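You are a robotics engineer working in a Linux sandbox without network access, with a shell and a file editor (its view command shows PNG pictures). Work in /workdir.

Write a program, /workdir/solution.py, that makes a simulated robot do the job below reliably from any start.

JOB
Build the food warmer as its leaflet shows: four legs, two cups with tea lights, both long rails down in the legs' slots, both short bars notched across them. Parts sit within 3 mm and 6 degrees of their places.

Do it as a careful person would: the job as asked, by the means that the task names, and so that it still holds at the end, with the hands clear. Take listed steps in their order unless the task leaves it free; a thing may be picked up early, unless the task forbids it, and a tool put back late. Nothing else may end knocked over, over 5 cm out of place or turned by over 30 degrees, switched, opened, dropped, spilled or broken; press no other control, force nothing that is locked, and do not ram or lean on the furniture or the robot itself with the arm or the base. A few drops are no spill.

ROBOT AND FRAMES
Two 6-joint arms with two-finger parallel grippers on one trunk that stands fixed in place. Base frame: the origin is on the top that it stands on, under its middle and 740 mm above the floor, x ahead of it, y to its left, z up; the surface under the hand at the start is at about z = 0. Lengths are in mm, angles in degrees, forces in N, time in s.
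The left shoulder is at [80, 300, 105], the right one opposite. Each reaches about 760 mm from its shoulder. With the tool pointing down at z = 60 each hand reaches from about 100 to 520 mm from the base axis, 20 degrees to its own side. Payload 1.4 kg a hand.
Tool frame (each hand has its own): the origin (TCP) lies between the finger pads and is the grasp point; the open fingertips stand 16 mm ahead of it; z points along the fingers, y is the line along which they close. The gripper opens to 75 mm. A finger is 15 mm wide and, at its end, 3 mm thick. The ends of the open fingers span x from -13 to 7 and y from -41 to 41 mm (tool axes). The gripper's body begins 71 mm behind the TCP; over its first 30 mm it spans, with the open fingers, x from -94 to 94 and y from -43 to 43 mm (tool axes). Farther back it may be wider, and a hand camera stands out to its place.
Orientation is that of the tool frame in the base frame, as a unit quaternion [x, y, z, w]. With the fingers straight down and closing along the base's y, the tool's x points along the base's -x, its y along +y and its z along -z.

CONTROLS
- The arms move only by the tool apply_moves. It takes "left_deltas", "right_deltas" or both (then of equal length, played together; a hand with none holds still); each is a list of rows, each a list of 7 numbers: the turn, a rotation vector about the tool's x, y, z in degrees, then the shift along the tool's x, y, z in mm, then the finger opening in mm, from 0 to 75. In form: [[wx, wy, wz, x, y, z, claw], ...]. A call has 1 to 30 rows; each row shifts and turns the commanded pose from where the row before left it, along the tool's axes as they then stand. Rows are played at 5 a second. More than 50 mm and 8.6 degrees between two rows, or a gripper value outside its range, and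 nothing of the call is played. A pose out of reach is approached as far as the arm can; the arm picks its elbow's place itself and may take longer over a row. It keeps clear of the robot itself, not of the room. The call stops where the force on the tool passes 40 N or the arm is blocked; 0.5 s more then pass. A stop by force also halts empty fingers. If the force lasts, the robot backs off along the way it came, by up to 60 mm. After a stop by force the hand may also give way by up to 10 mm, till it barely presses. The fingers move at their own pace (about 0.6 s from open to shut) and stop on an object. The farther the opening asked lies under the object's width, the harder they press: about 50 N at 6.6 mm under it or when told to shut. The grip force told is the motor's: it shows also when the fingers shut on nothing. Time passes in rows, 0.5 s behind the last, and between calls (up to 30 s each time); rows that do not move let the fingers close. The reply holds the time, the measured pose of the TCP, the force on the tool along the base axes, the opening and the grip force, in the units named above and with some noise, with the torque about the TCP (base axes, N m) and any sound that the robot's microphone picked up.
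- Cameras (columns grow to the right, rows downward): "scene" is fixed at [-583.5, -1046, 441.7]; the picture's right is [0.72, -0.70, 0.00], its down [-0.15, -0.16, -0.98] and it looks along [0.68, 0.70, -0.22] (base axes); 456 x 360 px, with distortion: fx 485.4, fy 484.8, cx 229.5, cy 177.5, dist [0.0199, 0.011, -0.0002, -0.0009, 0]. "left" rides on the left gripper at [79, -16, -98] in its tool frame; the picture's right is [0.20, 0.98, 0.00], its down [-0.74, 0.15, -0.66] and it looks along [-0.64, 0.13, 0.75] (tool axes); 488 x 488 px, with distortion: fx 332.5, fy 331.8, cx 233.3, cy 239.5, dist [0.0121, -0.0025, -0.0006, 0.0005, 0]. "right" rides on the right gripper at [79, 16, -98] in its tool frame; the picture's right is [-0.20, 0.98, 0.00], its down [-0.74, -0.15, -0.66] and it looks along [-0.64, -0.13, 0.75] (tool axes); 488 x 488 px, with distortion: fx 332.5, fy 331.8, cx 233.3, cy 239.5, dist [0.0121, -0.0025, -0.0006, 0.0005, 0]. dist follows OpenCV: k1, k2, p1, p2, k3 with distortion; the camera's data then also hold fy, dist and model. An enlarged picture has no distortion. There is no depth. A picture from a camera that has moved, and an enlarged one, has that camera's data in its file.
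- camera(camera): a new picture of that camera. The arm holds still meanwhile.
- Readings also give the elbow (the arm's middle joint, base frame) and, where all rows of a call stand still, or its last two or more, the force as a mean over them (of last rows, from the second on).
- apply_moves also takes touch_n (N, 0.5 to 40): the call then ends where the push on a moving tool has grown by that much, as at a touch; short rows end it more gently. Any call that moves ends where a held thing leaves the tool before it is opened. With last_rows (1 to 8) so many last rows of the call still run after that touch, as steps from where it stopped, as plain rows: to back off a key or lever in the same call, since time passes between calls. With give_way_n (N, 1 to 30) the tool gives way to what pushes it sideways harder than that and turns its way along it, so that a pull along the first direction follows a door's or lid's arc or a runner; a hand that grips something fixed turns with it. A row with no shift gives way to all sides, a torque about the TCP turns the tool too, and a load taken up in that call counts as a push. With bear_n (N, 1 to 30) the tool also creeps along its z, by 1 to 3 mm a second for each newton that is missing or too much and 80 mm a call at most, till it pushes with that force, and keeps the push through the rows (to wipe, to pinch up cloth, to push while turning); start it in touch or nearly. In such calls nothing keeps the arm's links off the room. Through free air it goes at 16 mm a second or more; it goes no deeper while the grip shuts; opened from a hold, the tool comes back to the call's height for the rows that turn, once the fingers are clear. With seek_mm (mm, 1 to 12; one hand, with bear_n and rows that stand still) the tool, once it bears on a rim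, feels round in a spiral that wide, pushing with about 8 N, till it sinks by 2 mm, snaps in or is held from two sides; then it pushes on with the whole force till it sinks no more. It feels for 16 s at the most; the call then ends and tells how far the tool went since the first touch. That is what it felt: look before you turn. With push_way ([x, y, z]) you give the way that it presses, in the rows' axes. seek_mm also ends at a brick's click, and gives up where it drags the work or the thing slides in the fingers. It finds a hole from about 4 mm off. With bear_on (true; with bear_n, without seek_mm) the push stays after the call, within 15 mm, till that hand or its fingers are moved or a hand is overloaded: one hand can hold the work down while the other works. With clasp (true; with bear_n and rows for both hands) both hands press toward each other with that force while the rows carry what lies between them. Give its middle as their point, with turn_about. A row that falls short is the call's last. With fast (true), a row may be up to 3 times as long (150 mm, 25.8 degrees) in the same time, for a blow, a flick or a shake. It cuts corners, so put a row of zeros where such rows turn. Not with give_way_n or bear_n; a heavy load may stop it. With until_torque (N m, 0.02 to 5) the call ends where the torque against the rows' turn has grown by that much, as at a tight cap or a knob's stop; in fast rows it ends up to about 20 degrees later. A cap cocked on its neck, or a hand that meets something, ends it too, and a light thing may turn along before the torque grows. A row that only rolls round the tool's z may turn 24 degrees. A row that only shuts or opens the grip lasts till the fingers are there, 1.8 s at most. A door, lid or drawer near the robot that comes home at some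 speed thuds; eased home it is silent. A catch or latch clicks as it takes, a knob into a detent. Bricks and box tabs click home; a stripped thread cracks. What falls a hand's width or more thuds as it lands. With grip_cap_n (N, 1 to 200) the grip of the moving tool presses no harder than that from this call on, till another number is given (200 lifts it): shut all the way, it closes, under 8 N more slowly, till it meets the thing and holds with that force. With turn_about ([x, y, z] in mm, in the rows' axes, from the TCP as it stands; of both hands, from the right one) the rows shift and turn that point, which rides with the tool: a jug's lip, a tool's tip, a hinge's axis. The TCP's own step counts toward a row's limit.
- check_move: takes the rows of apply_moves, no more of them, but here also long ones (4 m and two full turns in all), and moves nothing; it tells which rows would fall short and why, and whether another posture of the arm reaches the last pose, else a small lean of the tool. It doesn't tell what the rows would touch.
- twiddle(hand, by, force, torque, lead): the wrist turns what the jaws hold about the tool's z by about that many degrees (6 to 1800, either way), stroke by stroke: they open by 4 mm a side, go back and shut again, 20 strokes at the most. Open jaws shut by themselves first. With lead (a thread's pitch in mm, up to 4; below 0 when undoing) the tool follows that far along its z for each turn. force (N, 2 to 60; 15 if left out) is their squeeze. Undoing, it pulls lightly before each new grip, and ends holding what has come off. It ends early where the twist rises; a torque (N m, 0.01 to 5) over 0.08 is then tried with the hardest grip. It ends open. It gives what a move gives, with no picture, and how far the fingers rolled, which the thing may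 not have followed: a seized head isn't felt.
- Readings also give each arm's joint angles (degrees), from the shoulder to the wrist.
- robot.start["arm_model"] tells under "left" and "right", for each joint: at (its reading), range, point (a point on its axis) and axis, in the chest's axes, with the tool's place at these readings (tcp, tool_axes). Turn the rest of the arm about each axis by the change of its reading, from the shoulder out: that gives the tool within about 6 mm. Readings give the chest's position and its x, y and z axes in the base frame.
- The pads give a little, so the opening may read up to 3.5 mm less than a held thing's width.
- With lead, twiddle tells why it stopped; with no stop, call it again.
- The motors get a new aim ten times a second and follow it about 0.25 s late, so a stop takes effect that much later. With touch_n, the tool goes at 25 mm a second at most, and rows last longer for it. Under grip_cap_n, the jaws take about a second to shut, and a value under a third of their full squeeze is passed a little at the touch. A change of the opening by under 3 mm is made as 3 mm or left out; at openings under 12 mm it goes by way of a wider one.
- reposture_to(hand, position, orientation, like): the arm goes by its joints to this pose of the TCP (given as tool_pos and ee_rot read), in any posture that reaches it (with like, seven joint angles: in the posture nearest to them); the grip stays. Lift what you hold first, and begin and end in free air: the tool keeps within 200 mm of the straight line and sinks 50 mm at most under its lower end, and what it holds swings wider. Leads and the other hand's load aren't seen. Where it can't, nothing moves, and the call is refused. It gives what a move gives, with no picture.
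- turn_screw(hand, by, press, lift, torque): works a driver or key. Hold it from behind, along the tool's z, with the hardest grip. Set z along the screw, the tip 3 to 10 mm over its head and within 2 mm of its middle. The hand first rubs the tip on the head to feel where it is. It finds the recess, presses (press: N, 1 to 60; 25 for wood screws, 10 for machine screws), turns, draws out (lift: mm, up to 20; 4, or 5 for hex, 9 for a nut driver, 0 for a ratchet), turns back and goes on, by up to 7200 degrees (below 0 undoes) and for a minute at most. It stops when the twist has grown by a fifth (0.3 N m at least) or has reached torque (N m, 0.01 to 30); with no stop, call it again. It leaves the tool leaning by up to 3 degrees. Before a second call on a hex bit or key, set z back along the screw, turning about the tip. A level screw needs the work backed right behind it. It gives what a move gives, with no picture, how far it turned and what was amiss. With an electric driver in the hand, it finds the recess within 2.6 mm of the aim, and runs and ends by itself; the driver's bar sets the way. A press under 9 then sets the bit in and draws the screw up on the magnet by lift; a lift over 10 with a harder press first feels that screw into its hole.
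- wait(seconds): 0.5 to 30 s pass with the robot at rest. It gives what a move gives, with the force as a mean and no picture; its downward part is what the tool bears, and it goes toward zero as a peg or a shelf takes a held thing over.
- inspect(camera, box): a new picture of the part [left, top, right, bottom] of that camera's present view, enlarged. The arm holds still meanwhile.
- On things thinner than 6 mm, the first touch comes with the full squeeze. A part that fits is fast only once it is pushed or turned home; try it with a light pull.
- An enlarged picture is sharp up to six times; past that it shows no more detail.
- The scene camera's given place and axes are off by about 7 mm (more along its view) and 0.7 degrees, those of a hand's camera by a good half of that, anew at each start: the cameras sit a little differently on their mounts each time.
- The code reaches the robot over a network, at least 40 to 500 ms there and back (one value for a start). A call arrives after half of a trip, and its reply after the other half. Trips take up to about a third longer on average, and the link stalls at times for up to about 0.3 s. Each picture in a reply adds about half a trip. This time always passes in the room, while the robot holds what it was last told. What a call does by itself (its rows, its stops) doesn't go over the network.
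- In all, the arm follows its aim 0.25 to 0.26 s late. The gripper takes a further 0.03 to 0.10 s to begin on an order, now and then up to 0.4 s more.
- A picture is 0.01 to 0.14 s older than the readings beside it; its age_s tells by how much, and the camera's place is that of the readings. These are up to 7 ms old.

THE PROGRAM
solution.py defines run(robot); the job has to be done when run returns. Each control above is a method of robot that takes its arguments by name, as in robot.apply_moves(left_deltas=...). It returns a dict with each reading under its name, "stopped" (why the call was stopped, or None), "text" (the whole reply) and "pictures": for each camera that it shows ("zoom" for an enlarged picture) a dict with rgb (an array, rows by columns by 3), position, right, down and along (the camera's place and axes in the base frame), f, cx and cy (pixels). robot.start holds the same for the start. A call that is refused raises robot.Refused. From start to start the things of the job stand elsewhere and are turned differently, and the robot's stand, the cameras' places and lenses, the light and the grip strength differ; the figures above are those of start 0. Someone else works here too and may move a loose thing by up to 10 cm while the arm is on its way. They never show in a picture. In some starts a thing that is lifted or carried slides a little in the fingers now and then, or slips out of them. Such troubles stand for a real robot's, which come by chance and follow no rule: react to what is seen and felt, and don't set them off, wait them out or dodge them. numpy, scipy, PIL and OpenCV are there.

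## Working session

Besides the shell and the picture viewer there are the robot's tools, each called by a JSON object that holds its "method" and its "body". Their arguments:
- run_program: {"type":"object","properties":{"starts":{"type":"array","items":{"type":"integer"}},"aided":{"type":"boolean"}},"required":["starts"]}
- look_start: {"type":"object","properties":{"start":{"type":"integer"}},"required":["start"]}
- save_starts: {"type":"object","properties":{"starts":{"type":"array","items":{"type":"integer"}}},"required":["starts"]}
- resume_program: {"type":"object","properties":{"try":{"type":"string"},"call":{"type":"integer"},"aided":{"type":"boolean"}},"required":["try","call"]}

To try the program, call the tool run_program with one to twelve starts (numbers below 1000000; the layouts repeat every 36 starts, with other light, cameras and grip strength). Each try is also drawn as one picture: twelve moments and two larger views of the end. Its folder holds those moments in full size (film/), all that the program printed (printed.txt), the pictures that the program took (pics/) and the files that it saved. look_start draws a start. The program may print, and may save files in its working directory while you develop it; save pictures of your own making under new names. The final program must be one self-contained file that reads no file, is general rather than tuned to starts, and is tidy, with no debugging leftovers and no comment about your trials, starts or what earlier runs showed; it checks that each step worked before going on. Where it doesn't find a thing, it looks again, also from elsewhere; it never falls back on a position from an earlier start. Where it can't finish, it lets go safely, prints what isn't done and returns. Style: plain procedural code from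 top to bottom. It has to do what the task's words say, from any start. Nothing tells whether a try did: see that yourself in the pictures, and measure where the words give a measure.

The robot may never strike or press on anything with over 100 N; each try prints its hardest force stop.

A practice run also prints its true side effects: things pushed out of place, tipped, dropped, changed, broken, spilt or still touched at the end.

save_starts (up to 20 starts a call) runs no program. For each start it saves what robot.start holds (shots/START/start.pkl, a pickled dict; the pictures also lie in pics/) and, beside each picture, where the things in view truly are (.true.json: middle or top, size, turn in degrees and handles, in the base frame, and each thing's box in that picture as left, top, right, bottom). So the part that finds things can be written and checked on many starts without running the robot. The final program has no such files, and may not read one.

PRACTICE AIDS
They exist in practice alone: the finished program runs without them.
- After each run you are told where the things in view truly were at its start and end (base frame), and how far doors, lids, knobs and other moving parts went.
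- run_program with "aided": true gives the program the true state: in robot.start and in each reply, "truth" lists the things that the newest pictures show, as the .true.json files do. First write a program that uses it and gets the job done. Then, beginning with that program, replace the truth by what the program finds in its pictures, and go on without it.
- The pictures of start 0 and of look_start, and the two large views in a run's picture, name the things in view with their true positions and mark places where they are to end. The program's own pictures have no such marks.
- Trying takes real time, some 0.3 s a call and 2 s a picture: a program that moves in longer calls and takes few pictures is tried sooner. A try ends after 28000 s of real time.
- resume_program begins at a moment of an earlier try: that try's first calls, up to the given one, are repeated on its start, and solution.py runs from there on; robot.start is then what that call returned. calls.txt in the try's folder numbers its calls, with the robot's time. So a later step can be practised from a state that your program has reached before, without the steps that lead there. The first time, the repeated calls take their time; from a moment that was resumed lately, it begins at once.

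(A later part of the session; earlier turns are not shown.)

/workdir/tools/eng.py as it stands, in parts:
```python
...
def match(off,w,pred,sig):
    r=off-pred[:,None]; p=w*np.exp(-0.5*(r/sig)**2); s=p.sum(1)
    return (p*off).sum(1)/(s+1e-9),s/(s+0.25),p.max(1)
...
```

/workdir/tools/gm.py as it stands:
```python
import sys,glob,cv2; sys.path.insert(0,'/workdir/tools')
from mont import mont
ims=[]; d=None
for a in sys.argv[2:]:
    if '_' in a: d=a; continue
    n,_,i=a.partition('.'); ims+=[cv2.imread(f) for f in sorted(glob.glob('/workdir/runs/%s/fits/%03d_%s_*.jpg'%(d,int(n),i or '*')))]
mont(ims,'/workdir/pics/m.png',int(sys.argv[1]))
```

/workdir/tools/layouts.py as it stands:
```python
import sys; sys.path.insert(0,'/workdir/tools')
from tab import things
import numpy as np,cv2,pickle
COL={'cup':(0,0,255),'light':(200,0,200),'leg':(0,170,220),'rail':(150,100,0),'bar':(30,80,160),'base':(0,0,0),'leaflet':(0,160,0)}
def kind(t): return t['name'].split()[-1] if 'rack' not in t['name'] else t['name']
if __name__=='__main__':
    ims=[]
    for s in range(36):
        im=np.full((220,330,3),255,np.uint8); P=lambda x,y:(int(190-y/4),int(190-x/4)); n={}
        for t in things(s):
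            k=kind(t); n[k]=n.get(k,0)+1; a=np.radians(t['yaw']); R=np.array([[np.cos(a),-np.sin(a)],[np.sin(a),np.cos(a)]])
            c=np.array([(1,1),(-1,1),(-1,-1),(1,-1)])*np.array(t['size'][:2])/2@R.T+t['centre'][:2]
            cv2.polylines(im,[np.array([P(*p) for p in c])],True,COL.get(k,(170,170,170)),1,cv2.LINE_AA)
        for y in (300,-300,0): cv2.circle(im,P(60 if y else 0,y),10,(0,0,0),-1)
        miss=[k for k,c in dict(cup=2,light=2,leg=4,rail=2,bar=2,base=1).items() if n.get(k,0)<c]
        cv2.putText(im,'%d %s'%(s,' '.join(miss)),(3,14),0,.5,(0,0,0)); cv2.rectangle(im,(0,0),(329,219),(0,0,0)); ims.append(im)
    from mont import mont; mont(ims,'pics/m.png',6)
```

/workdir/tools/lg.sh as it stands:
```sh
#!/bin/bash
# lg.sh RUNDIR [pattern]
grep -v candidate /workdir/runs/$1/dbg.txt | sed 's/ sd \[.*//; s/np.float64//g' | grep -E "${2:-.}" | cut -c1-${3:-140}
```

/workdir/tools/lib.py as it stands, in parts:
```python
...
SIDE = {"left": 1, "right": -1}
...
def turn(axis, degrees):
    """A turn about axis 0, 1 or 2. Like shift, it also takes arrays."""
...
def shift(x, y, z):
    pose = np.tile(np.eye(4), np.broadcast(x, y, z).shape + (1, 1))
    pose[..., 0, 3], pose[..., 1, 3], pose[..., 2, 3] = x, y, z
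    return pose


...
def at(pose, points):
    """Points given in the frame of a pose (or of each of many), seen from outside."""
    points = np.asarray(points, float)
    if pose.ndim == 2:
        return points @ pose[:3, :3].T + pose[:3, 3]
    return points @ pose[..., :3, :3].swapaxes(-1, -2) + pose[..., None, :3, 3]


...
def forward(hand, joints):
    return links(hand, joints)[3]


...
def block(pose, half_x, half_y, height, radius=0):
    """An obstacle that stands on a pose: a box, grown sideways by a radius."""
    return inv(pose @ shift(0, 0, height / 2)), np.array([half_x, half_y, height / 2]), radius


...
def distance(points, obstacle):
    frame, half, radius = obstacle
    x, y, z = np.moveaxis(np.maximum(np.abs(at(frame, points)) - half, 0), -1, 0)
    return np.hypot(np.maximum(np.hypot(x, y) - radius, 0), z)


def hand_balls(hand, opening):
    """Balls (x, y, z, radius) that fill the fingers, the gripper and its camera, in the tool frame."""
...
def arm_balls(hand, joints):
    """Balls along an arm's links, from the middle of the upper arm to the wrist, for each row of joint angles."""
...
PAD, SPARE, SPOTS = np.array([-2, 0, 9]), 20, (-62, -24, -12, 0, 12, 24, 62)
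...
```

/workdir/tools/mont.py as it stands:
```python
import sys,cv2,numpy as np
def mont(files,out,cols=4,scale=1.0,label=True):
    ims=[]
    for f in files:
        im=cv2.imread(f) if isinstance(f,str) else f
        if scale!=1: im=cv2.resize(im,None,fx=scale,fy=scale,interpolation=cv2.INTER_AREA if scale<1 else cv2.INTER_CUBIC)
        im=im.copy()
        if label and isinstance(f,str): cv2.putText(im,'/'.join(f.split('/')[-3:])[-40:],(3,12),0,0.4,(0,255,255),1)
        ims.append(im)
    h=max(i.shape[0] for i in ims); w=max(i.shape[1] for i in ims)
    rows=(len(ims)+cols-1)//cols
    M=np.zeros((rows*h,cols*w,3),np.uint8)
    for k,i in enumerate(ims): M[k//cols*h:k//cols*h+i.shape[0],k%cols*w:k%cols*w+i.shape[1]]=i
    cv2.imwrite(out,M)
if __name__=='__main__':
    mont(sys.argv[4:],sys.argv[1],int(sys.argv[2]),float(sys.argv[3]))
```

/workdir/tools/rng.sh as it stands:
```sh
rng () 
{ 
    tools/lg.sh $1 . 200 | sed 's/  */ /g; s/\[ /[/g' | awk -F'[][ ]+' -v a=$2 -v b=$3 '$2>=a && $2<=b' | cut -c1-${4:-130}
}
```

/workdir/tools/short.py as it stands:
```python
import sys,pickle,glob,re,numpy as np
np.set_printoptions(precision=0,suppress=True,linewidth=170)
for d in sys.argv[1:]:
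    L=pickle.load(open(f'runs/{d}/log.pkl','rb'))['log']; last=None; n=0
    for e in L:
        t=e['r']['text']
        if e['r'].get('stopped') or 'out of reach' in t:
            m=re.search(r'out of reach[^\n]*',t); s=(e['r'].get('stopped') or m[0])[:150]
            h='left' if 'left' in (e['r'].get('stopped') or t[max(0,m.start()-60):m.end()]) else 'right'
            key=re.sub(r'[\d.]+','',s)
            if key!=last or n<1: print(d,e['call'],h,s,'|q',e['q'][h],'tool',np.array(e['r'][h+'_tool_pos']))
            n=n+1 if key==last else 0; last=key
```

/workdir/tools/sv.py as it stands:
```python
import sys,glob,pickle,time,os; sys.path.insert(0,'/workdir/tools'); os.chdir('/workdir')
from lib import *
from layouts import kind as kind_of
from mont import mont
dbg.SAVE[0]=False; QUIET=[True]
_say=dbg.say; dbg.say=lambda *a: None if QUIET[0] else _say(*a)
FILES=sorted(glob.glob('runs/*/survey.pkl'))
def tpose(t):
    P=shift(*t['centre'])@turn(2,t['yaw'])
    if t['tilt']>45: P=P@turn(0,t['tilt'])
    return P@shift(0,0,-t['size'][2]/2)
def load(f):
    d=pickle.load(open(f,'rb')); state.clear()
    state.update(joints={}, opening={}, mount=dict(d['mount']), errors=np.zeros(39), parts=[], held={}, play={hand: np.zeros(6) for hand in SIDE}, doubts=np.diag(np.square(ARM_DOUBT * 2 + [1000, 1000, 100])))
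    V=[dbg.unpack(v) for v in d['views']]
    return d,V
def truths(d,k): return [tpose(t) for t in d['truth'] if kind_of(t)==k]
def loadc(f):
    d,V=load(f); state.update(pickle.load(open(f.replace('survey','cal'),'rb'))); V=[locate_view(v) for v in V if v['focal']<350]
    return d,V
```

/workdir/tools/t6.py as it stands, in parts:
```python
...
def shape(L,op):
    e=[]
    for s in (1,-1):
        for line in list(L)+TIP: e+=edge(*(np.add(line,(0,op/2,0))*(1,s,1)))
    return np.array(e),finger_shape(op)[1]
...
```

```bash
cd /workdir; cat > tools/mapfit2.py <<'E'
from mapfit import *
from scipy.optimize import least_squares
def pts(q,op):
    B=hand_balls('left',op); A,S=arm_balls('left',q); return np.r_[at(forward('left',q),B[:,:3]),A], np.r_[B[:,3],S]
Bd=[(w,)+pts(qb,c)+(qb,c) for w,why,ok,qb,c in D if why and 'body' in why]
P=np.array([b[1] for b in Bd]); S=np.array([b[2] for b in Bd]); W=np.array([b[0] for b in Bd])
n=P.shape[1]; grp=np.zeros(n,int); grp[:30]=1; grp[30:33]=2; grp[33:36]=3; grp[36]=4; grp[n-11:n-3]=5; grp[n-3:]=6
def model(x):
    r1,h1,x1,mx,mt,mr,fr,fh,fx=x[:9]; inf=np.r_[0,x[9:15]][grp]
    bl=[block(shift(x1,0,0),0,0,h1,r1),block(shift(mx,0,0)@turn(1,mt),0,0,700,mr),block(shift(fx,300,0),0,0,fh,fr),block(shift(fx,-300,0),0,0,fh,fr)]
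    G=np.array([distance(P,b)-S-inf for b in bl]); G[2,:,n-11:n-8]=99
    return G
def res(x): return model(x).min((0,2))
x0=np.r_[68,80,0,0,-14,45,70,150,60,np.zeros(6)]
best=None
for k in range(6):
    r=least_squares(lambda x:np.r_[res(x),0.05*x[9:]],x0+np.random.randn(15)*(k>0)*5,loss='soft_l1',f_scale=3)
    if best is None or r.cost<best.cost: best=r
x=best.x; print(x.round(1),best.cost); e=res(x); G=model(x)
which=G.min(2).argmin(0)
for k in range(4):
    if (which==k).any(): print(k,(which==k).sum(),np.percentile(e[which==k],[0,5,25,50,75,95,100]))
g=grp[G.min(0).argmin(1)]
for k in range(7):
    if (g==k).any(): print('grp',k,(g==k).sum(),np.percentile(e[g==k],[0,5,25,50,75,95,100]))
for i in np.argsort(-e)[:25]: print(W[i],which[i],g[i],round(e[i]),P[i,G[:,i].min(0).argmin()].round(),forward('left',Bd[i][3])[:3,3].round(),Bd[i][3].round(),Bd[i][4])
E
cd tools; ln -sf ../runs runs 2>/dev/null; cd ..; rm tools/runs; python tools/mapfit2.py
```

```text
[ 53.4  84.    7.9  34.5 -18.3  34.6 105.  188.4  33.1  -1.1 -24.9 -12.  -25.6 -19.2 -19.2] 6135.87538782714
0 139 [-11.5  -11.5   -6.5   -2.11   1.26   8.33  12.13]
1 255 [-11.5  -11.5  -11.5   -2.75  -0.12   5.09  13.55]
2 109 [-11.5  -11.5   -8.91  -0.7    0.09  17.18  31.98]
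3 5 [-12.53 -12.33 -11.5   -6.75  -0.38  -0.29  -0.26]
grp 0 309 [-11.5  -11.5  -11.5   -6.17  -1.47   6.39  13.24]
grp 1 105 [-8.91 -8.91 -6.38  0.19  4.8  18.27 31.98]
grp 3 1 [-0.03 -0.03 -0.03 -0.03 -0.03 -0.03 -0.03]
grp 4 79 [-0.38 -0.38 -0.38 -0.38 -0.28  3.47 13.55]
grp 6 14 [-12.53 -11.31  -5.16   0.27   2.68   6.79   7.93]
foot 2 1 32 [ 51. 445.  72.] [133. 446.   8.] [ 87.  -2.  49.  59.  -8. -81.] 20.0
foot 2 1 30 [ 86. 166. 103.] [103. 150.  28.] [-66. -13.  48.  64.   8. -89.] 20.0
foot 2 1 30 [ 65. 440.  74.] [ 64. 482.   7.] [ 73. -19.  58.  44.   3.  73.] 40.0
foot 2 1 27 [104. 178.  79.] [110. 141.  11.] [-60. -19.  57.  48.   1. -64.] 20.0
foot 2 1 22 [115. 408. 118.] [140. 410.  43.] [ 74.  -8.  45.  68.  -4. -56.] 20.0
foot 2 1 20 [102. 185. 141.] [ 98. 152.  67.] [-55. -21.  46.  72.  -3. -88.] 20.0
trunk 1 4 14 [20. 45. 99.] [138.  70.  24.] [-76.   7.  30.  59.  21. -71.] 20.0
foot 2 0 13 [110. 196. 114.] [112. 167.  63.] [-44. -18.  47.  72. -35.  78.] 40.0
trunk 0 1 12 [71. 40. 56.] [ 95. 103.  12.] [-81.  31.  16.  76.   5. -15.] 20.0
trunk 0 0 12 [67. 45. 87.] [77. 60. 53.] [-79.   3.  28.  59.  -1. -38.] 20.0
foot 2 1 11 [156. 277. 121.] [194. 264.  54.] [-19. -34.  53.  63. -10.  67.] 20.0
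trunk 0 0 11 [71. 16. 40.] [95. 27. 44.] [-68.  31.   5.  76. -26.   6.] 40.0
trunk 0 1 11 [ 65. -46.  87.] [ 79. -64.   9.] [-84.  26.   9.  50. -18.  45.] 20.0
foot 2 0 11 [150. 306.  53.] [167. 303.  63.] [ -15.   -9.   43.   86.   24. -102.] 20.0
foot 2 1 10 [157. 308. 135.] [174. 293.  59.] [ 26. -15.  48.  75.  -6. -66.] 20.0
trunk 2 0 10 [101. 193.  68.] [107. 149.  14.] [-73. -16.  53.  54.  14. -70.] 75.0
trunk 1 0 10 [ 37.  24. 145.] [ 49.  53. 113.] [-83.   5.  13.  78.  -2. -52.] 40.0
trunk 0 0 9 [75. 19. 93.] [103.  66.  58.] [-91.  -4.  34.  52.  16.  -1.] 20.0
foot 2 0 9 [135. 245.  14.] [149. 231.  23.] [-14.  -8.  51.  71.  -0. -93.] 20.0
trunk 1 1 9 [ 11. -17. 230.] [ 46. -16. 152.] [-92.   4.   3.  66.  -6.  16.] 20.0
foot 2 1 9 [  2. 419.  99.] [ 51. 476.  10.] [  88.  -23.   58.   52.   19. -105.] 20.0
trunk 0 0 9 [ 69.  18. 102.] [146.  40.  62.] [-90. -17.  52.  24.  22.  33.] 40.0
trunk 0 0 9 [ 75. -22.  85.] [ 94. -24.  51.] [-86.  23.   4.  64.  -1.  16.] 20.0
foot 2 1 8 [155. 296. 137.] [200. 279.  75.] [ -9. -41.  52.  67. -14.  78.] 40.0
trunk 1 4 8 [ 31. -30. 108.] [ 119. -118.   38.] [-81.  21.  10.  34.   6. -34.] 40.0
```

```bash
cd /workdir; cat > tools/mapfit3.py <<'E'
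from mapfit import *
def pts(q,op):
    B=hand_balls('left',op); A,S=arm_balls('left',q); return np.r_[at(forward('left',q),B[:,:3]),A], np.r_[B[:,3],S]
def arr(L): return np.array([b[0] for b in L]),np.array([b[1] for b in L])
for what,cands in (('trunk',[(48,60,30,-14,0),(60,75,45,-14,0),(66,80,45,-14,0),(66,85,50,-14,0),(70,80,50,-14,0),(66,80,45,-20,20),(66,80,45,-25,30),(70,85,50,-20,15)]),('foot',[(42,150),(60,150),(70,150),(80,150),(85,150),(70,180),(80,180)])):
    Bd=arr([pts(qb,c) for w,why,ok,qb,c in D if why and 'body' in why and w==what and (what=='foot' or forward('left',qb)[2,3]<110)])
    Ok=arr([pts(q,c) for w,why,ok,qb,c in D if w==what for q in ok[:-2] if forward('left',q)[2,3]<110])
    for c in cands:
        bl=[block(np.eye(4),0,0,c[1],c[0]),block(shift(c[4],0,0)@turn(1,c[3]),0,0,700,c[2])] if what=='trunk' else [block(shift(60,300,0),0,0,c[1],c[0])]
        g=lambda P,S:np.min([distance(P,b)-S for b in bl],0).min(1)
        b=g(*Bd); print(what,c,'boundary gap pct',np.percentile(b,[25,50,75,90,97]).round(),'covered %.2f'%(b<4).mean(),'lost ok %.3f'%(g(*Ok)<2).mean())
E
python tools/mapfit3.py
```

```text
trunk (48, 60, 30, -14, 0) boundary gap pct [-1.  7. 19. 24. 31.] covered 0.41 lost ok 0.012
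trunk (60, 75, 45, -14, 0) boundary gap pct [-12.  -5.   3.   8.  15.] covered 0.77 lost ok 0.061
trunk (66, 80, 45, -14, 0) boundary gap pct [-13.  -7.  -2.   4.   9.] covered 0.89 lost ok 0.077
trunk (66, 85, 50, -14, 0) boundary gap pct [-18.  -9.  -3.   1.   6.] covered 0.95 lost ok 0.110
trunk (70, 80, 50, -14, 0) boundary gap pct [-17.  -9.  -4.   1.   6.] covered 0.95 lost ok 0.109
trunk (66, 80, 45, -20, 20) boundary gap pct [-14.  -9.  -2.   2.   7.] covered 0.91 lost ok 0.085
trunk (66, 80, 45, -25, 30) boundary gap pct [-12.  -8.  -2.   3.   9.] covered 0.91 lost ok 0.078
trunk (70, 85, 50, -20, 15) boundary gap pct [-16. -10.  -4.  -1.   4.] covered 0.97 lost ok 0.122
foot (42, 150) boundary gap pct [15. 33. 42. 58. 69.] covered 0.12 lost ok 0.000
foot (60, 150) boundary gap pct [-0. 15. 25. 41. 64.] covered 0.30 lost ok 0.010
foot (70, 150) boundary gap pct [-6.  5. 16. 32. 54.] covered 0.48 lost ok 0.028
foot (80, 150) boundary gap pct [-11.  -2.   6.  23.  44.] covered 0.70 lost ok 0.061
foot (85, 150) boundary gap pct [-12.  -5.   2.  19.  39.] covered 0.80 lost ok 0.085
foot (70, 180) boundary gap pct [-12.   3.  13.  27.  39.] covered 0.52 lost ok 0.054
foot (80, 180) boundary gap pct [-21.  -6.   4.  17.  38.] covered 0.75 lost ok 0.101
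```

```bash
cd /workdir; cat > tools/t12.py <<'E'
import sys; sys.path.insert(0,'/workdir/tools')
from sv import *
import glob,re
R=[]
for d in sorted(glob.glob('runs/02[24]_start*')):
    L=pickle.load(open(d+'/log.pkl','rb'))['led']
    G=[int(re.match(r'\[\s*(\d+)',l)[1]) for l in open(d+'/dbg.txt') if 'gripped' in l]
    for c in G:
        before=[e for e in L if e['call']<c]; k=len(before)-1
        while before[k]['n']<4: k-=1
        e=before[k]; h=e['hand']; f=lambda q:at(forward(h,q),PAD)
        R.append((*(f(e['q']+e['play'])-f(e['end'])),len(before)-1-k,norm(f(e['end'])[:2]-(60,300*SIDE[h]))))
R=np.array(R); print(len(R)); print('z',np.percentile(R[:,2],[0,2,10,50,90,98,100])); print('xy',np.percentile(norm(R[:,:2],axis=1),[50,90,98,100])); print('tries',np.percentile(R[:,3],[50,75,90,98])); print('reach',np.percentile(R[:,4],[50,75,90,98,100]))
E
python tools/t12.py
```

```text
217
z [-6.21 -2.97 -1.59  0.33  1.94  3.91 10.8 ]
xy [1.1  2.43 3.21 4.56]
tries [1. 1. 2. 5.]
reach [346.75 421.7  505.79 573.29 599.93]
```

```bash
cd /workdir; python tools/short.py 024_start4 024_start1 | cut -c1-260 | head -50; cat tools/rd.py
```

```text
024_start4 135 left out of reach, approached as far as the arm can: row 2 (row 2: the arm would meet the robot's body; short by 6.0 mm and 2.0 degrees) |q [ -9. -30.  56.  40.   9. -13.] tool [253. 288.  45.]
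024_start4 500 right stopped in row 4 (right hand): the arm was blocked; the commanded pose is now the measured one |q [ 75.  46. -45.  36.  17. -12.] tool [179. 309. 163.]
024_start4 509 right stopped in row 24 (right hand): the arm was blocked; the commanded pose is now the measured one |q [ 75.  54. -62.  54.  17. -11.] tool [174. 292. 152.]
024_start4 594 right out of reach, approached as far as the arm can: row 4 (row 4: joint 4 at its end (1 is at the shoulder); short by 11.0 mm and 1.0 degrees) |q [ 39.  36. -53.  80.  32. -42.] tool [381.  43. 230.]
024_start4 596 right out of reach, approached as far as the arm can: row 5 (row 5: joint 4 at its end (1 is at the shoulder); short by 19.0 mm and 8.0 degrees) |q [ 40.  20. -45.  83.  30. -18.] tool [313.   5. 300.]
024_start1 1150 left stopped in row 8 (left hand): the force on the tool passed its limit at 40 N (the readings are from after the stop); the commanded pose is now the mea |q [-40.  33. -16.  44.  28. -27.] tool [474.  29.  92.]
024_start1 1155 left stopped in row 8 (left hand): the force on the tool passed its limit at 40 N (the readings are from after the stop); the commanded pose is now the mea |q [-38.  78. -49. -66.  20. -35.] tool [ 662. -123.  201.]
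024_start1 1161 left stopped in row 9 (left hand): the arm was blocked (forearm on something outside); the commanded pose is now the measured one |q [-38.  80. -52. -65.  19. -33.] tool [ 662. -125.  204.]
024_start1 1167 left stopped in row 9 (left hand): the arm was blocked (forearm on something outside); the commanded pose is now the measured one |q [-38.  80. -51. -65.  19. -32.] tool [ 662. -126.  203.]
import sys,pickle,numpy as np
np.set_printoptions(precision=1,suppress=True,linewidth=170)
L=pickle.load(open(f'runs/{sys.argv[1]}/log.pkl','rb'))['log']; h=sys.argv[2]
W=set()
for a in sys.argv[3:]:
    x,_,y=a.partition('-'); W|=set(range(int(x),int(y or x)+1))
for e in L:
    if e['call'] in W:
        r=e['r']; print(e['call'],'q',e['q'][h],'aim-q',e['aim'][h]-e['q'][h],'p',np.array(r[h+'_tool_pos']).round(),'F',np.array(r[h+'_wrist_force']).round(),'op',r[h+'_opening'],(r['stopped'] or '')[:0], 'STOP' if r['stopped'] else '')
```

```bash
cd /workdir; python tools/rd.py 024_start4 right 494-516 588-604; python tools/rd.py 024_start1 left 740-750; python tools/rd.py 024_start1 right 744-750;  python tools/rd.py 024_start1 left 1143-1156; source tools/rng.sh; rng 024_start1 1140 1156 170 | grep -v "fit "
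```

```text
494 q [ 37.   29.2 -41.9  62.2  39.7 -40.2] aim-q [ 0.4  0.4 -0.9  0.8 -0.   0.3] p [402.  63. 258.] F [-6. -4. -6.] op 5.3  
495 q [ 75.3  40.7 -68.4  77.2  17.1 -12.3] aim-q [ 0.2 -1.4  3.4 -2.8 -0.6  1.3] p [148. 195. 265.] F [-2. -3. -5.] op 5.3  
496 q [ 75.1  49.9 -61.1  46.9  17.7 -11.7] aim-q [-0.2 -0.8 -2.2 -1.7 -0.1 -0.2] p [178. 306. 209.] F [ 2.  6. -1.] op 5.3  
499 q [ 75.4  46.4 -45.3  35.2  16.6 -11.5] aim-q [ 0.3 -3.3  0.7 -4.  -0.7  0.8] p [179. 312. 168.] F [3. 9. 0.] op 5.3  
500 q [ 75.2  46.3 -44.6  35.6  17.  -11.5] aim-q [ 0.4 -3.  -1.  -4.  -0.8  0.9] p [179. 309. 163.] F [-1. -2. -2.] op 5.3  STOP
501 q [ 75.4  37.8 -60.4  71.6  15.5 -11.9] aim-q [-0.1 -0.6 -4.6  2.6  1.4  0.3] p [154. 200. 256.] F [1. 6. 1.] op 5.3  
502 q [-57.5 -31.4  -3.8  85.9  26.1 101.6] aim-q [ 1.4  0.  -1.6 -0.9 -1.3  3.3] p [ 254. -396.  368.] F [2. 0. 0.] op 5.3  
503 q [-62.7 -33.8  -1.3  86.5  26.9 106.3] aim-q [ 2.   0.2 -2.2 -1.1 -1.8  2.6] p [ 241. -404.  363.] F [ 3. -1.  0.] op 5.3  
504 q [-61.9 -37.    9.9  81.7  25.5 107.5] aim-q [ 1.9 -0.3 -1.8 -2.8 -1.5  0.5] p [ 242. -409.  321.] F [-0. -1.  1.] op 5.3  
505 q [-60.7 -36.2   9.8  81.7  24.2 107.7] aim-q [ 0.7 -1.  -1.7 -2.8 -0.2  0.3] p [ 244. -410.  317.] F [-3. -1. -5.] op 5.3  
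506 q [-60.5 -32.2  -7.3  86.7  24.2 107.4] aim-q [ 0.2  0.1 -1.6 -1.1 -0.2  0.6] p [ 242. -405.  387.] F [-2.  1. -6.] op 5.3  
507 q [ 71.2  38.8 -65.5  76.3  16.3  -7.1] aim-q [-0.1 -1.3  2.3 -2.2  0.3 -1.4] p [181. 183. 267.] F [ 0.  0. -0.] op 5.3  
508 q [ 75.7  40.2 -65.7  76.2  16.3 -11.5] aim-q [-0.1 -0.2  0.7 -2.4  0.1 -1. ] p [147. 196. 256.] F [-1. -4. -5.] op 5.3  
509 q [ 75.2  54.2 -61.8  53.7  17.2 -11.5] aim-q [-0.2 -2.5 -3.2 -6.4  0.2 -0.2] p [174. 292. 152.] F [ 0. -1. -1.] op 5.3  STOP
510 q [ 75.4  39.  -61.1  81.   17.2 -11.2] aim-q [-0.2 -1.6 -3.9  2.1 -0.  -0.3] p [140. 170. 234.] F [ 1.  2. -4.] op 5.3  
511 q [-55.8 -30.5  -7.4  87.6  25.6 102.9] aim-q [-0.3 -0.1 -1.3 -2.2 -0.7  1.9] p [ 254. -389.  380.] F [0. 0. 1.] op 5.3  
512 q [-61.3 -33.   -5.8  88.2  26.3 107.1] aim-q [ 0.7  0.1 -1.  -2.6 -1.2  1.8] p [ 240. -398.  380.] F [1. 1. 1.] op 5.3  
513 q [-60.1 -36.6   9.3  81.3  23.9 108.3] aim-q [ 0.1 -0.6 -1.4 -2.5  0.1 -0.3] p [ 245. -409.  321.] F [2. 0. 2.] op 5.3  
514 q [-59.7 -35.9   9.3  81.6  23.2 108.4] aim-q [-0.3 -1.3 -1.4 -2.8  0.8 -0.4] p [ 245. -411.  318.] F [ 1.  2. -6.] op 5.3  
515 q [-61.2 -31.2  -9.2  87.4  24.7 107.6] aim-q [ 1.2 -0.5 -0.3 -1.8 -0.9  0.4] p [ 242. -408.  393.] F [-1. -1. -6.] op 5.3  
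516 q [ 70.7  40.1 -68.3  77.4  16.6  -7.1] aim-q [ 0.4 -2.6  5.1 -3.2  0.  -1.4] p [184. 184. 269.] F [-2. -3. -6.] op 5.3  
588 q [ 39.2  27.3  -9.7  38.3  31.3 -42.5] aim-q [ 0.1  0.3  0.3 -2.3  0.6  0.1] p [406.  60. 112.] F [ 1.  0. -1.] op 5.3  
589 q [ 39.5  28.4  -1.8  28.5  31.5 -42.1] aim-q [ 0.5  1.1 -0.1 -1.7  1.8  0.6] p [404.  64.  73.] F [ 1. -0.  2.] op 5.3  
590 q [ 39.3  28.2  -1.8  28.7  31.4 -42.2] aim-q [ 0.1 -0.6 -0.  -0.3  0.2  0.1] p [405.  62.  74.] F [ 2.  1. -0.] op 5.3  
591 q [ 39.4  28.3  -1.9  28.8  31.4 -42.1] aim-q [ 0.  -0.6  0.1 -0.5  0.2  0. ] p [405.  62.  74.] F [3. 2. 1.] op 18.3  
592 q [ 39.3  26.2  -5.9  34.8  31.4 -42.2] aim-q [ 0.1 -1.8 -1.9  1.8  0.1  0.1] p [402.  60. 105.] F [ 0. -1. -4.] op 18.3  
593 q [ 39.3  37.1 -64.7  78.5  31.5 -42.4] aim-q [ 0.1 -1.5 -0.3  8.3  0.1  0.3] p [400.  58. 282.] F [3. 2. 1.] op 18.3  
594 q [ 39.3  35.5 -52.9  80.3  31.8 -42.4] aim-q [  0.   -2.7 -12.1   6.5  -0.3  -0. ] p [381.  43. 230.] F [4. 4. 2.] op 18.3  
595 q [ 39.2  33.1 -54.3  80.   31.8 -42.5] aim-q [ 0.1  3.1 -5.1  3.4  0.   0.1] p [380.  41. 256.] F [-4. -2. -5.] op 18.3  
596 q [ 39.8  19.8 -45.   83.   30.2 -17.9] aim-q [-77.2 -56.2  53.   -1.6  -6.5 126.1] p [313.   5. 300.] F [3. 2. 2.] op 18.3  
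597 q [ 15.7   5.8 -34.4  85.3  26.7  11.4] aim-q [-76.4 -42.8  43.3  -6.1  -3.8  97.5] p [ 343. -135.  331.] F [4. 2. 3.] op 18.3  
598 q [-69.7 -35.4   3.2  87.2  26.1  99.9] aim-q [ 9.  -1.6  5.6 -8.1 -3.2  9. ] p [ 223. -416.  338.] F [0. 0. 2.] op 18.3  
740 q [-76.3  38.4 -20.1  44.9  -6.6  14.4] aim-q [ 0.4  2.6 -3.1 -0.2 -1.2 -0.7] p [ 172. -193.   58.] F [-2.  5. -0.] op 26.1  
741 q [-76.3  38.2 -20.1  44.7  -6.2  15.1] aim-q [ 0.  -1.3 -2.5 -0.4  1.4  0.2] p [ 174. -194.   60.] F [ 0. -2. -1.] op 26.1  
742 q [-76.   37.8 -14.6  38.5  -7.7  14.4] aim-q [ 0.5 -1.5 -0.5 -0.5 -1.1 -0.9] p [ 171. -195.   40.] F [ 1. -7.  1.] op 26.1  
743 q [-76.1  37.8 -14.6  38.5  -6.7  15. ] aim-q [ 0.2 -0.6 -1.1  0.1  1.1  0.3] p [ 174. -194.   40.] F [ 2. -5.  0.] op 26.1  
744 q [-76.2  37.6 -14.2  38.1  -6.9  14.9] aim-q [ 0.   0.8 -2.2  1.3  0.2 -0.2] p [ 172. -194.   40.] F [ 0. -4.  0.] op 5.3  
745 q [-75.9  36.6 -20.3  45.9  -6.9  15. ] aim-q [ 0.3 -2.1 -4.   1.2  0.3 -0.4] p [ 174. -191.   73.] F [ 0.  0. -5.] op 5.3  
746 q [-75.7  40.7 -55.6  82.1  -7.1  15.2] aim-q [-0.   1.7 -9.4  4.7  0.5 -0.6] p [ 166. -155.  188.] F [ 1. -4. -2.] op 5.3  
747 q [ 60.  -29.    3.3  82.4 -28.2 -93.3] aim-q [-8.1 -3.5  1.  -3.3  4.  -7.6] p [261. 414. 331.] F [3. 1. 1.] op 5.3  
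748 q [  61.   -38.1    8.7   81.8  -25.1 -110.2] aim-q [-0.3  0.7 -0.3 -2.8  2.4  1.3] p [242. 405. 330.] F [-0.  0.  1.] op 5.3  
749 q [  60.5  -36.4    8.7   81.9  -24.1 -108.9] aim-q [ 0.1 -1.  -0.3 -2.9  1.3  0. ] p [244. 410. 323.] F [-1.  0. -3.] op 5.3  
750 q [-49.6  40.1 -53.4  77.1  18.3 -42.4] aim-q [-0.2  0.7 -1.7 -1.6  1.9  0.5] p [397. -60. 191.] F [-5.  7. -6.] op 5.3  
744 q [-60.1 -35.9   7.9  81.2  24.  107.7] aim-q [ 0.1 -0.1  0.1 -0.2  0.   0.3] p [ 246. -411.  328.] F [ 0.  0. -0.] op 74.8  
745 q [-60.1 -35.9   7.9  81.2  24.  107.7] aim-q [ 0.1 -0.1  0.1 -0.2  0.   0.3] p [ 246. -411.  328.] F [-1. -0. -0.] op 74.8  
746 q [-60.1 -35.9   7.9  81.2  24.  107.7] aim-q [ 0.1 -0.1  0.1 -0.2  0.   0.3] p [ 246. -411.  328.] F [-0.  1.  0.] op 74.8  
747 q [-60.1 -35.9   7.9  81.2  24.  107.7] aim-q [ 0.1 -0.1  0.1 -0.2  0.   0.3] p [ 246. -411.  328.] F [-1.  0. -0.] op 74.8  
748 q [-60.1 -35.9   7.9  81.2  24.  107.7] aim-q [ 0.1 -0.1  0.1 -0.2  0.   0.3] p [ 246. -411.  328.] F [-0. -0. -0.] op 74.8  
749 q [-60.1 -35.9   7.9  81.2  24.  107.7] aim-q [ 0.1 -0.1  0.1 -0.2  0.   0.3] p [ 246. -411.  328.] F [-0. -1.  1.] op 74.8  
750 q [-60.1 -35.9   7.9  81.2  24.  107.7] aim-q [ 0.1 -0.1  0.1 -0.2  0.   0.3] p [ 246. -411.  328.] F [-1. -0. -1.] op 74.8  
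1143 q [-39.   15.5  -0.3  47.2  17.3 -32.8] aim-q [-0.7 -2.5  1.6 -2.9  1.  -0.9] p [404.  56. 124.] F [ 6. -3.  3.] op 5.3  
1144 q [-38.3  15.7  -0.2  47.2  16.4 -32.4] aim-q [ 0.6  0.8  1.1  0.2 -1.   0.9] p [405.  58. 121.] F [-3.  1. -0.] op 5.3  
1145 q [-38.9  16.2  -1.   48.   17.3 -33. ] aim-q [-0.5  0.7 -0.8 -0.7  1.  -0.6] p [404.  56. 121.] F [-4.  5. -4.] op 5.3  
1146 q [-38.2  16.3  -1.   47.8  16.2 -32.2] aim-q [ 0.4  1.   1.2 -3.4 -0.7  0.7] p [406.  58. 121.] F [-2.  1.  2.] op 5.3  
1149 q [-38.3  16.2  -2.4  49.2  16.3 -32.2] aim-q [ 0.2 -0.2 -1.3 -0.3 -0.8  0.4] p [406.  58. 127.] F [-3.  4. -5.] op 5.3  
1150 q [-40.3  32.9 -16.   44.4  28.2 -26.6] aim-q [ -24.4   72.7  -40.3 -131.9  -15.8   -0.9] p [474.  29.  92.] F [ 5. -4.  2.] op 5.9  STOP
1151 q [-39.4  34.9 -41.2  67.9  25.7 -28.5] aim-q [-0.9  2.7 -3.9  0.6  2.5  1.8] p [468.  33. 185.] F [-6.  6. -6.] op 5.6  
1152 q [  67.6  -36.5    6.7   87.1  -25.3 -102.4] aim-q [-6.9 -0.9  1.7 -5.2 -0.  -6.5] p [224. 411. 323.] F [ 2.  0. -0.] op 5.6  
1153 q [  60.5  -36.2    7.8   84.4  -24.2 -106.5] aim-q [ 0.2 -1.2  0.6 -2.6 -1.2 -2.4] p [240. 402. 322.] F [-4.  0.  1.] op 5.6  
1154 q [-27.6  61.7 -36.8 -37.7   3.8 -53.2] aim-q [-0.5  2.8 -1.7  0.   0.1  2.8] p [706. -66. 210.] F [-9.  6.  1.] op 5.7  
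1155 q [-37.6  78.5 -48.9 -65.9  19.8 -35. ] aim-q [-27.   27.5  -7.9 -21.6  -4.7   7.6] p [ 662. -123.  201.] F [-1.  1. -1.] op 5.7  STOP
1156 q [-37.2  59.9 -60.6 -21.2  20.  -35.1] aim-q [-0.4 -2.  -4.4  0.2 -0.2  0.1] p [ 660. -114.  356.] F [ 8. -6.  1.] op 5.7  
[1140 2197s] stroke [-1.18 -0.63 1.65 0.05 0.31 0.16]
[1141 2198s] down 1 [-0.41 -0.66 3.57 -0.49 -0.48 0.13]
[1142 2200s] down 2 [2.33 -1.47 2.53 -0.65 -0.32 -0.23]
[1143 2202s] down 3 [0.6 -1.34 4.49 -0.47 -1.04 -0. ]
[1144 2204s] down 0 [0.2 -0.5 2.44 -0.71 -0.49 -0.12]
[1145 2206s] down 1 [0.68 -0.64 2.5 -0.15 -0.45 0.23]
[1146 2207s] down 2 [0.65 -0.89 1.52 -0.52 0.03 -0.31]
[1148 2211s] SLID rail 0.62 [11.81 1.16 -4.53 0.36 9.64 0.99]
[1148 2211s] PASSED rail 4 height 3.69 [2.01 -0.93 3.33 -0.74 0.23 -0.34]
[1149 2216s] TROUBLE a rail does not go in
[1149 2216s] CK 1149 placed 9 held [('left', 'rail')]
[1149 2216s] travel left gap -147.94 0 1 1 [-63.89 111.57 -65. -87.5 13.73 -28.35]
[1150 2219s] TROUBLE the left arm did not get through: stopped in row 8 (left hand): the force on the tool passed its limit at 40 N (the readings are from after the stop)
[1150 2219s] CK 1150 placed 9 held [('left', 'rail')]
[1150 2219s] travel left gap 30 6 1 0 [60. -36. 8. 81. -24. -108.]
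[1153 2226s] travel left gap -147.94 0 1 1 [-63.89 111.57 -65. -87.5 13.73 -28.35]
[1155 2234s] TROUBLE the left arm did not get through: stopped in row 8 (left hand): the force on the tool passed its limit at 40 N (the readings are from after the stop)
[1155 2234s] CK 1155 placed 9 held [('left', 'rail')]
[1155 2234s] travel left gap -20.10 19 1 3 [60. -36. 8. 81. -24. -108.]
```

```bash
cd /workdir; grep -H "travel" runs/02[24]_start*/dbg.txt | awk '{for(i=1;i<=NF;i++) if($i=="gap") {g=$(i+1); if (g<15) print $0}}' | cut -c6-150 | head -40; grep -h travel runs/02[24]_start*/dbg.txt | wc -l;  source tools/rng.sh; rng 024_start1 744 830 150 | grep -v "settle\|warmer\|hover\|down" | head -70
```

```text
024_start1/dbg.txt:[573 1095s] travel left gap -9.45 0 1 0 [-38.27  13.61 -11.88  74.96 -17.09  53.34]
024_start1/dbg.txt:[1149 2216s] travel left gap -147.94 0 1 1 [-63.89 111.57 -65.   -87.5   13.73 -28.35]
024_start1/dbg.txt:[1153 2226s] travel left gap -147.94 0 1 1 [-63.89 111.57 -65.   -87.5   13.73 -28.35]
024_start1/dbg.txt:[1155 2234s] travel left gap -20.10 19 1 3 [  60.  -36.    8.   81.  -24. -108.]
024_start1/dbg.txt:[1159 2248s] travel left gap -147.94 0 1 1 [-63.89 111.57 -65.   -87.5   13.73 -28.35]
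024_start1/dbg.txt:[1161 2256s] travel left gap -21.14 19 1 3 [  60.  -36.    8.   81.  -24. -108.]
024_start1/dbg.txt:[1165 2270s] travel left gap -147.94 0 1 1 [-63.89 111.57 -65.   -87.5   13.73 -28.35]
024_start1/dbg.txt:[1167 2278s] travel left gap -21.70 19 1 3 [  60.  -36.    8.   81.  -24. -108.]
024_start1/dbg.txt:[1172 2292s] travel left gap -147.94 0 1 1 [-63.89 111.57 -65.   -87.5   13.73 -28.35]
024_start1/dbg.txt:[1174 2300s] travel left gap -21.31 19 1 3 [  60.  -36.    8.   81.  -24. -108.]
024_start1/dbg.txt:[1178 2312s] travel left gap -147.94 0 1 1 [-63.89 111.57 -65.   -87.5   13.73 -28.35]
024_start1/dbg.txt:[1180 2320s] travel left gap -21.03 19 1 3 [  60.  -36.    8.   81.  -24. -108.]
024_start1/dbg.txt:[1185 2333s] travel left gap -147.94 0 1 1 [-63.89 111.57 -65.   -87.5   13.73 -28.35]
024_start1/dbg.txt:[1187 2341s] travel left gap -147.94 0 1 1 [-63.89 111.57 -65.   -87.5   13.73 -28.35]
024_start1/dbg.txt:[1191 2350s] travel left gap -21.48 18 1 0 [  60.  -36.    8.   81.  -24. -108.]
024_start4/dbg.txt:[122  338s] travel left gap 9.41 1 1 0 [ -7.44 -32.82  49.3   49.68   8.22 -12.36]
024_start8/dbg.txt:[688 1439s] travel left gap 13.42 0 1 9 [-93.87   9.36  20.12  34.52  21.89  23.47]
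024_start8/dbg.txt:[710 1511s] travel left gap -21.35 0 1 2 [-92.75  36.7  -10.2   76.31  34.68   6.74]
1061
[744 1404s] gripped rail 5.30
[745 1406s] CK 745 placed 8 held [('left', 'rail')]
[745 1406s] travel left gap 30 13 1 1 [-49.12 44.91 -58.7 81.96 18.95 -42.75]
[746 1409s] TROUBLE the left arm did not get through: it fell short
[746 1409s] CK 746 placed 8 held [('left', 'rail')]
[746 1409s] travel left gap 30 0 1 0 [60. -36. 8. 81. -24. -108.]
[747 1414s] TROUBLE the left arm did not get through: it fell short
[747 1414s] CK 747 placed 8 held [('left', 'rail')]
[747 1414s] travel left gap 30 0 1 0 [60. -36. 8. 81. -24. -108.]
[749 1416s] travel left gap 30 0 1 1 [-49.12 44.91 -58.7 81.96 18.95 -42.75]
[753 1424s] fit 448 rail share 0.77 off [3.39 0.37 -0.61 -0.18 -0.97 -1.29]
[762 1435s] fit 450 rail share 0.75 off [0.05 0.44 -0.11 -0.15 0.14 -1.24]
[763 1438s] stroke [1.37 -0.77 12.03 -0.09 -0.09 -0.15]
[764 1439s] stroke [1.61 -0.98 10.64 -0.02 -0.04 -0.18]
[768 1444s] fit 452 rail share 0.78 off [-0.38 0.54 -0.33 -0.04 0.48 -1.15]
[768 1444s] PASSED rail 14 height -1.87 [0.98 -0.51 -2.04 -0.31 0.11 0.05]
[774 1451s] fit 455 rail share 0.66 off [-0.71 -0.7 -0.32 0.15 -0.04 0.08]
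[774 1452s] fit 456 rail share 0.74 off [1.77 0.02 -3.58 0.32 -1.4 -0.35]
[774 1452s] CHECK rail 0.66 [-0.57 -0.5 -0.32 0.15 -0.04 0.22] free 0.74 [3.35 -0.18 -3.63 -0.27 -1.3 0.06]
[774 1452s] travel left gap 30 0 1 0 [-46.15 21.32 -15.42 56.88 -8.69 85.71]
[777 1457s] fit 458 rail share 0.80 off [-0.4 -0.45 -0.02 -1.57 -0. -0.18]
[777 1458s] fit 459 rail share 0.80 off [-1.38 0.61 4.59 -1.57 0.97 0.21]
[777 1458s] CHECK rail 0.80 [-0.27 -0.25 -0.02 -1.57 -0.01 -0.03] free 0.80 [-0.27 -0.38 -0.18 -1.5 0.14 -0.17]
[777 1458s] travel left gap 30 0 1 2 [-14.78 26.18 4.38 37.14 -60.65 -73.12]
[781 1465s] fit 461 rail share 0.70 off [-0.76 -0.32 0.12 -1.79 -0.03 -0.29]
[781 1466s] fit 462 rail share 0.71 off [-0.76 -0.12 -3.61 -1.92 -0.07 -0.27]
[781 1466s] CHECK rail 0.70 [-0.63 -0.12 0.12 -1.79 -0.04 -0.14] free 0.71 [-0.63 0.07 0.39 -1.92 -0.07 -0.12]
[781 1466s] CK 781 placed 9 held []
[781 1466s] jobs rail [('right', 8, (5.4))]
[781 1466s] travel left gap 30 0 1 0 [60. -36. 8. 81. -24. -108.]
[783 1474s] travel right gap 30 0 1 11 [-12.22 12.25 11.43 70.72 36.02 -92.39]
[787 1495s] fit 463 rail share 0.65 off [3.77 3.31 -0.33 0.96 0.98 0.11]
[788 1497s] fit 464 rail share 0.65 off [0.35 -0.33 -0.72 0.23 1.89 -0.21]
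[788 1497s] sight 0.65 rail(378,-281) e[1. 5. -1.] y0 t178
[788 1497s] CK 788 placed 9 held []
[788 1497s] jobs rail []
[788 1500s] detours [('right', (10.6)), ('right', (9.0)), ('right', (9.6)), ('right', (9.9)), ('right', (9.3)), ('right', (10.9)), ('right', (10.7)), 
[788 1500s] travel right gap 30 11 1 11 [0.35 10.62 9. 69.9 16.18 -78.56]
[792 1520s] fit 465 rail share 0.68 off [0.42 0.4 -2.95 -0.82 -0.34 -0.14]
[793 1522s] fit 466 rail share 0.75 off [-0.32 -0.02 1.03 -3.94 0.96 -0.14]
[793 1522s] sight 0.75 rail(379,-281) e[2. 5. 1.] y1 t175
[795 1530s] fit 467 rail share 0.68 off [0.81 0.35 -0.82 3.65 1.1 0.18]
[796 1531s] fit 468 rail share 0.64 off [1.4 -0.1 0.33 0.45 0.14 -0.13]
[796 1531s] sight 0.64 rail(379,-278) e[2. 8. 2.] y1 t176
[800 1535s] gripped rail 5.70
[801 1538s] CK 801 placed 9 held [('right', 'rail')]
[801 1538s] travel right gap 30 13 1 3 [12.41 8.41 46.31 -67.97 49.73 92.51]
[806 1549s] fit 469 rail share 0.67 off [1.35 -0.27 2.13 0.06 -0.3 0.17]
[806 1549s] travel left gap 30 0 1 0 [-17.8 -0.71 55.33 -64.7 -51.38 -80.73]
[808 1554s] fit 470 rail share 0.61 off [13.16 2.31 -5.71 -0.78 -0.64 0.37]
[809 1556s] fit 471 rail share 0.52 off [-1.06 -0.36 -0.43 0.42 -0.46 -0.15]
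[809 1556s] sight 0.52 rail(412,-56) e[22. -13. 3.] y-1 t94
[810 1559s] travel left gap 30 0 1 0 [60. -36. 8. 81. -24. -108.]
[812 1563s] CK 812 placed 9 held [('right', 'rail')]
[812 1563s] travel right gap 30 0 1 0 [11.81 9.25 37.37 -26.3 68.43 82.7 ]
[815 1567s] fit 472 rail share 0.60 off [3.46 -0.03 1.54 0.2 -0.73 0.17]
[815 1569s] fit 473 rail share 0.60 off [12.23 0.07 2.26 0.18 -18.8 0.21]
[815 1569s] SLID rail 0.60 [-9.82 -0.06 7.1 -0.16 1.1 0.23]
[815 1569s] travel left gap 30 0 1 1 [-23.95 1.3 68.63 -76.35 -40.29 -100.8 ]
[818 1576s] fit 474 rail share 0.69 off [1.53 -0.94 9.33 1.91 0.03 0.15]
[819 1578s] fit 475 rail share 0.67 off [-1.76 0.15 1.96 0.04 1.76 0.13]
[819 1578s] sight 0.67 rail(378,-34) e[19. 13. -5.] y-1 t94
[821 1581s] fit 476 rail share 0.52 off [3.65 -0.76 -5.26 -0.56 -0.37 -0.01]
[822 1582s] fit 477 rail share 0.61 off [2.37 0.26 -4.74 -0.76 -0.49 -0.09]
[822 1582s] sight 0.61 rail(385,-44) e[26. 3. -5.] y-0 t95
[826 1590s] gripped rail 5.30
[829 1595s] travel right gap 30 0 1 0 [-60. -36. 8. 81. 24. 108.]
```

```bash
cd /workdir; python tools/gm.py 3 024_start1 463.0 464.1 466.1 469.1 475.1 477.1; grep -c "t17[0-9]$" runs/02[24]_start*/dbg.txt
```

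```text
runs/022_start0/dbg.txt:0
runs/022_start10/dbg.txt:0
runs/022_start14/dbg.txt:0
runs/022_start3/dbg.txt:0
runs/022_start6/dbg.txt:0
runs/022_start7/dbg.txt:0
runs/024_start1/dbg.txt:3
runs/024_start11/dbg.txt:1
runs/024_start12/dbg.txt:1
runs/024_start13/dbg.txt:1
runs/024_start14/dbg.txt:0
runs/024_start15/dbg.txt:3
runs/024_start2/dbg.txt:0
runs/024_start4/dbg.txt:0
runs/024_start5/dbg.txt:0
runs/024_start6/dbg.txt:1
runs/024_start8/dbg.txt:0
runs/024_start9/dbg.txt:4
```

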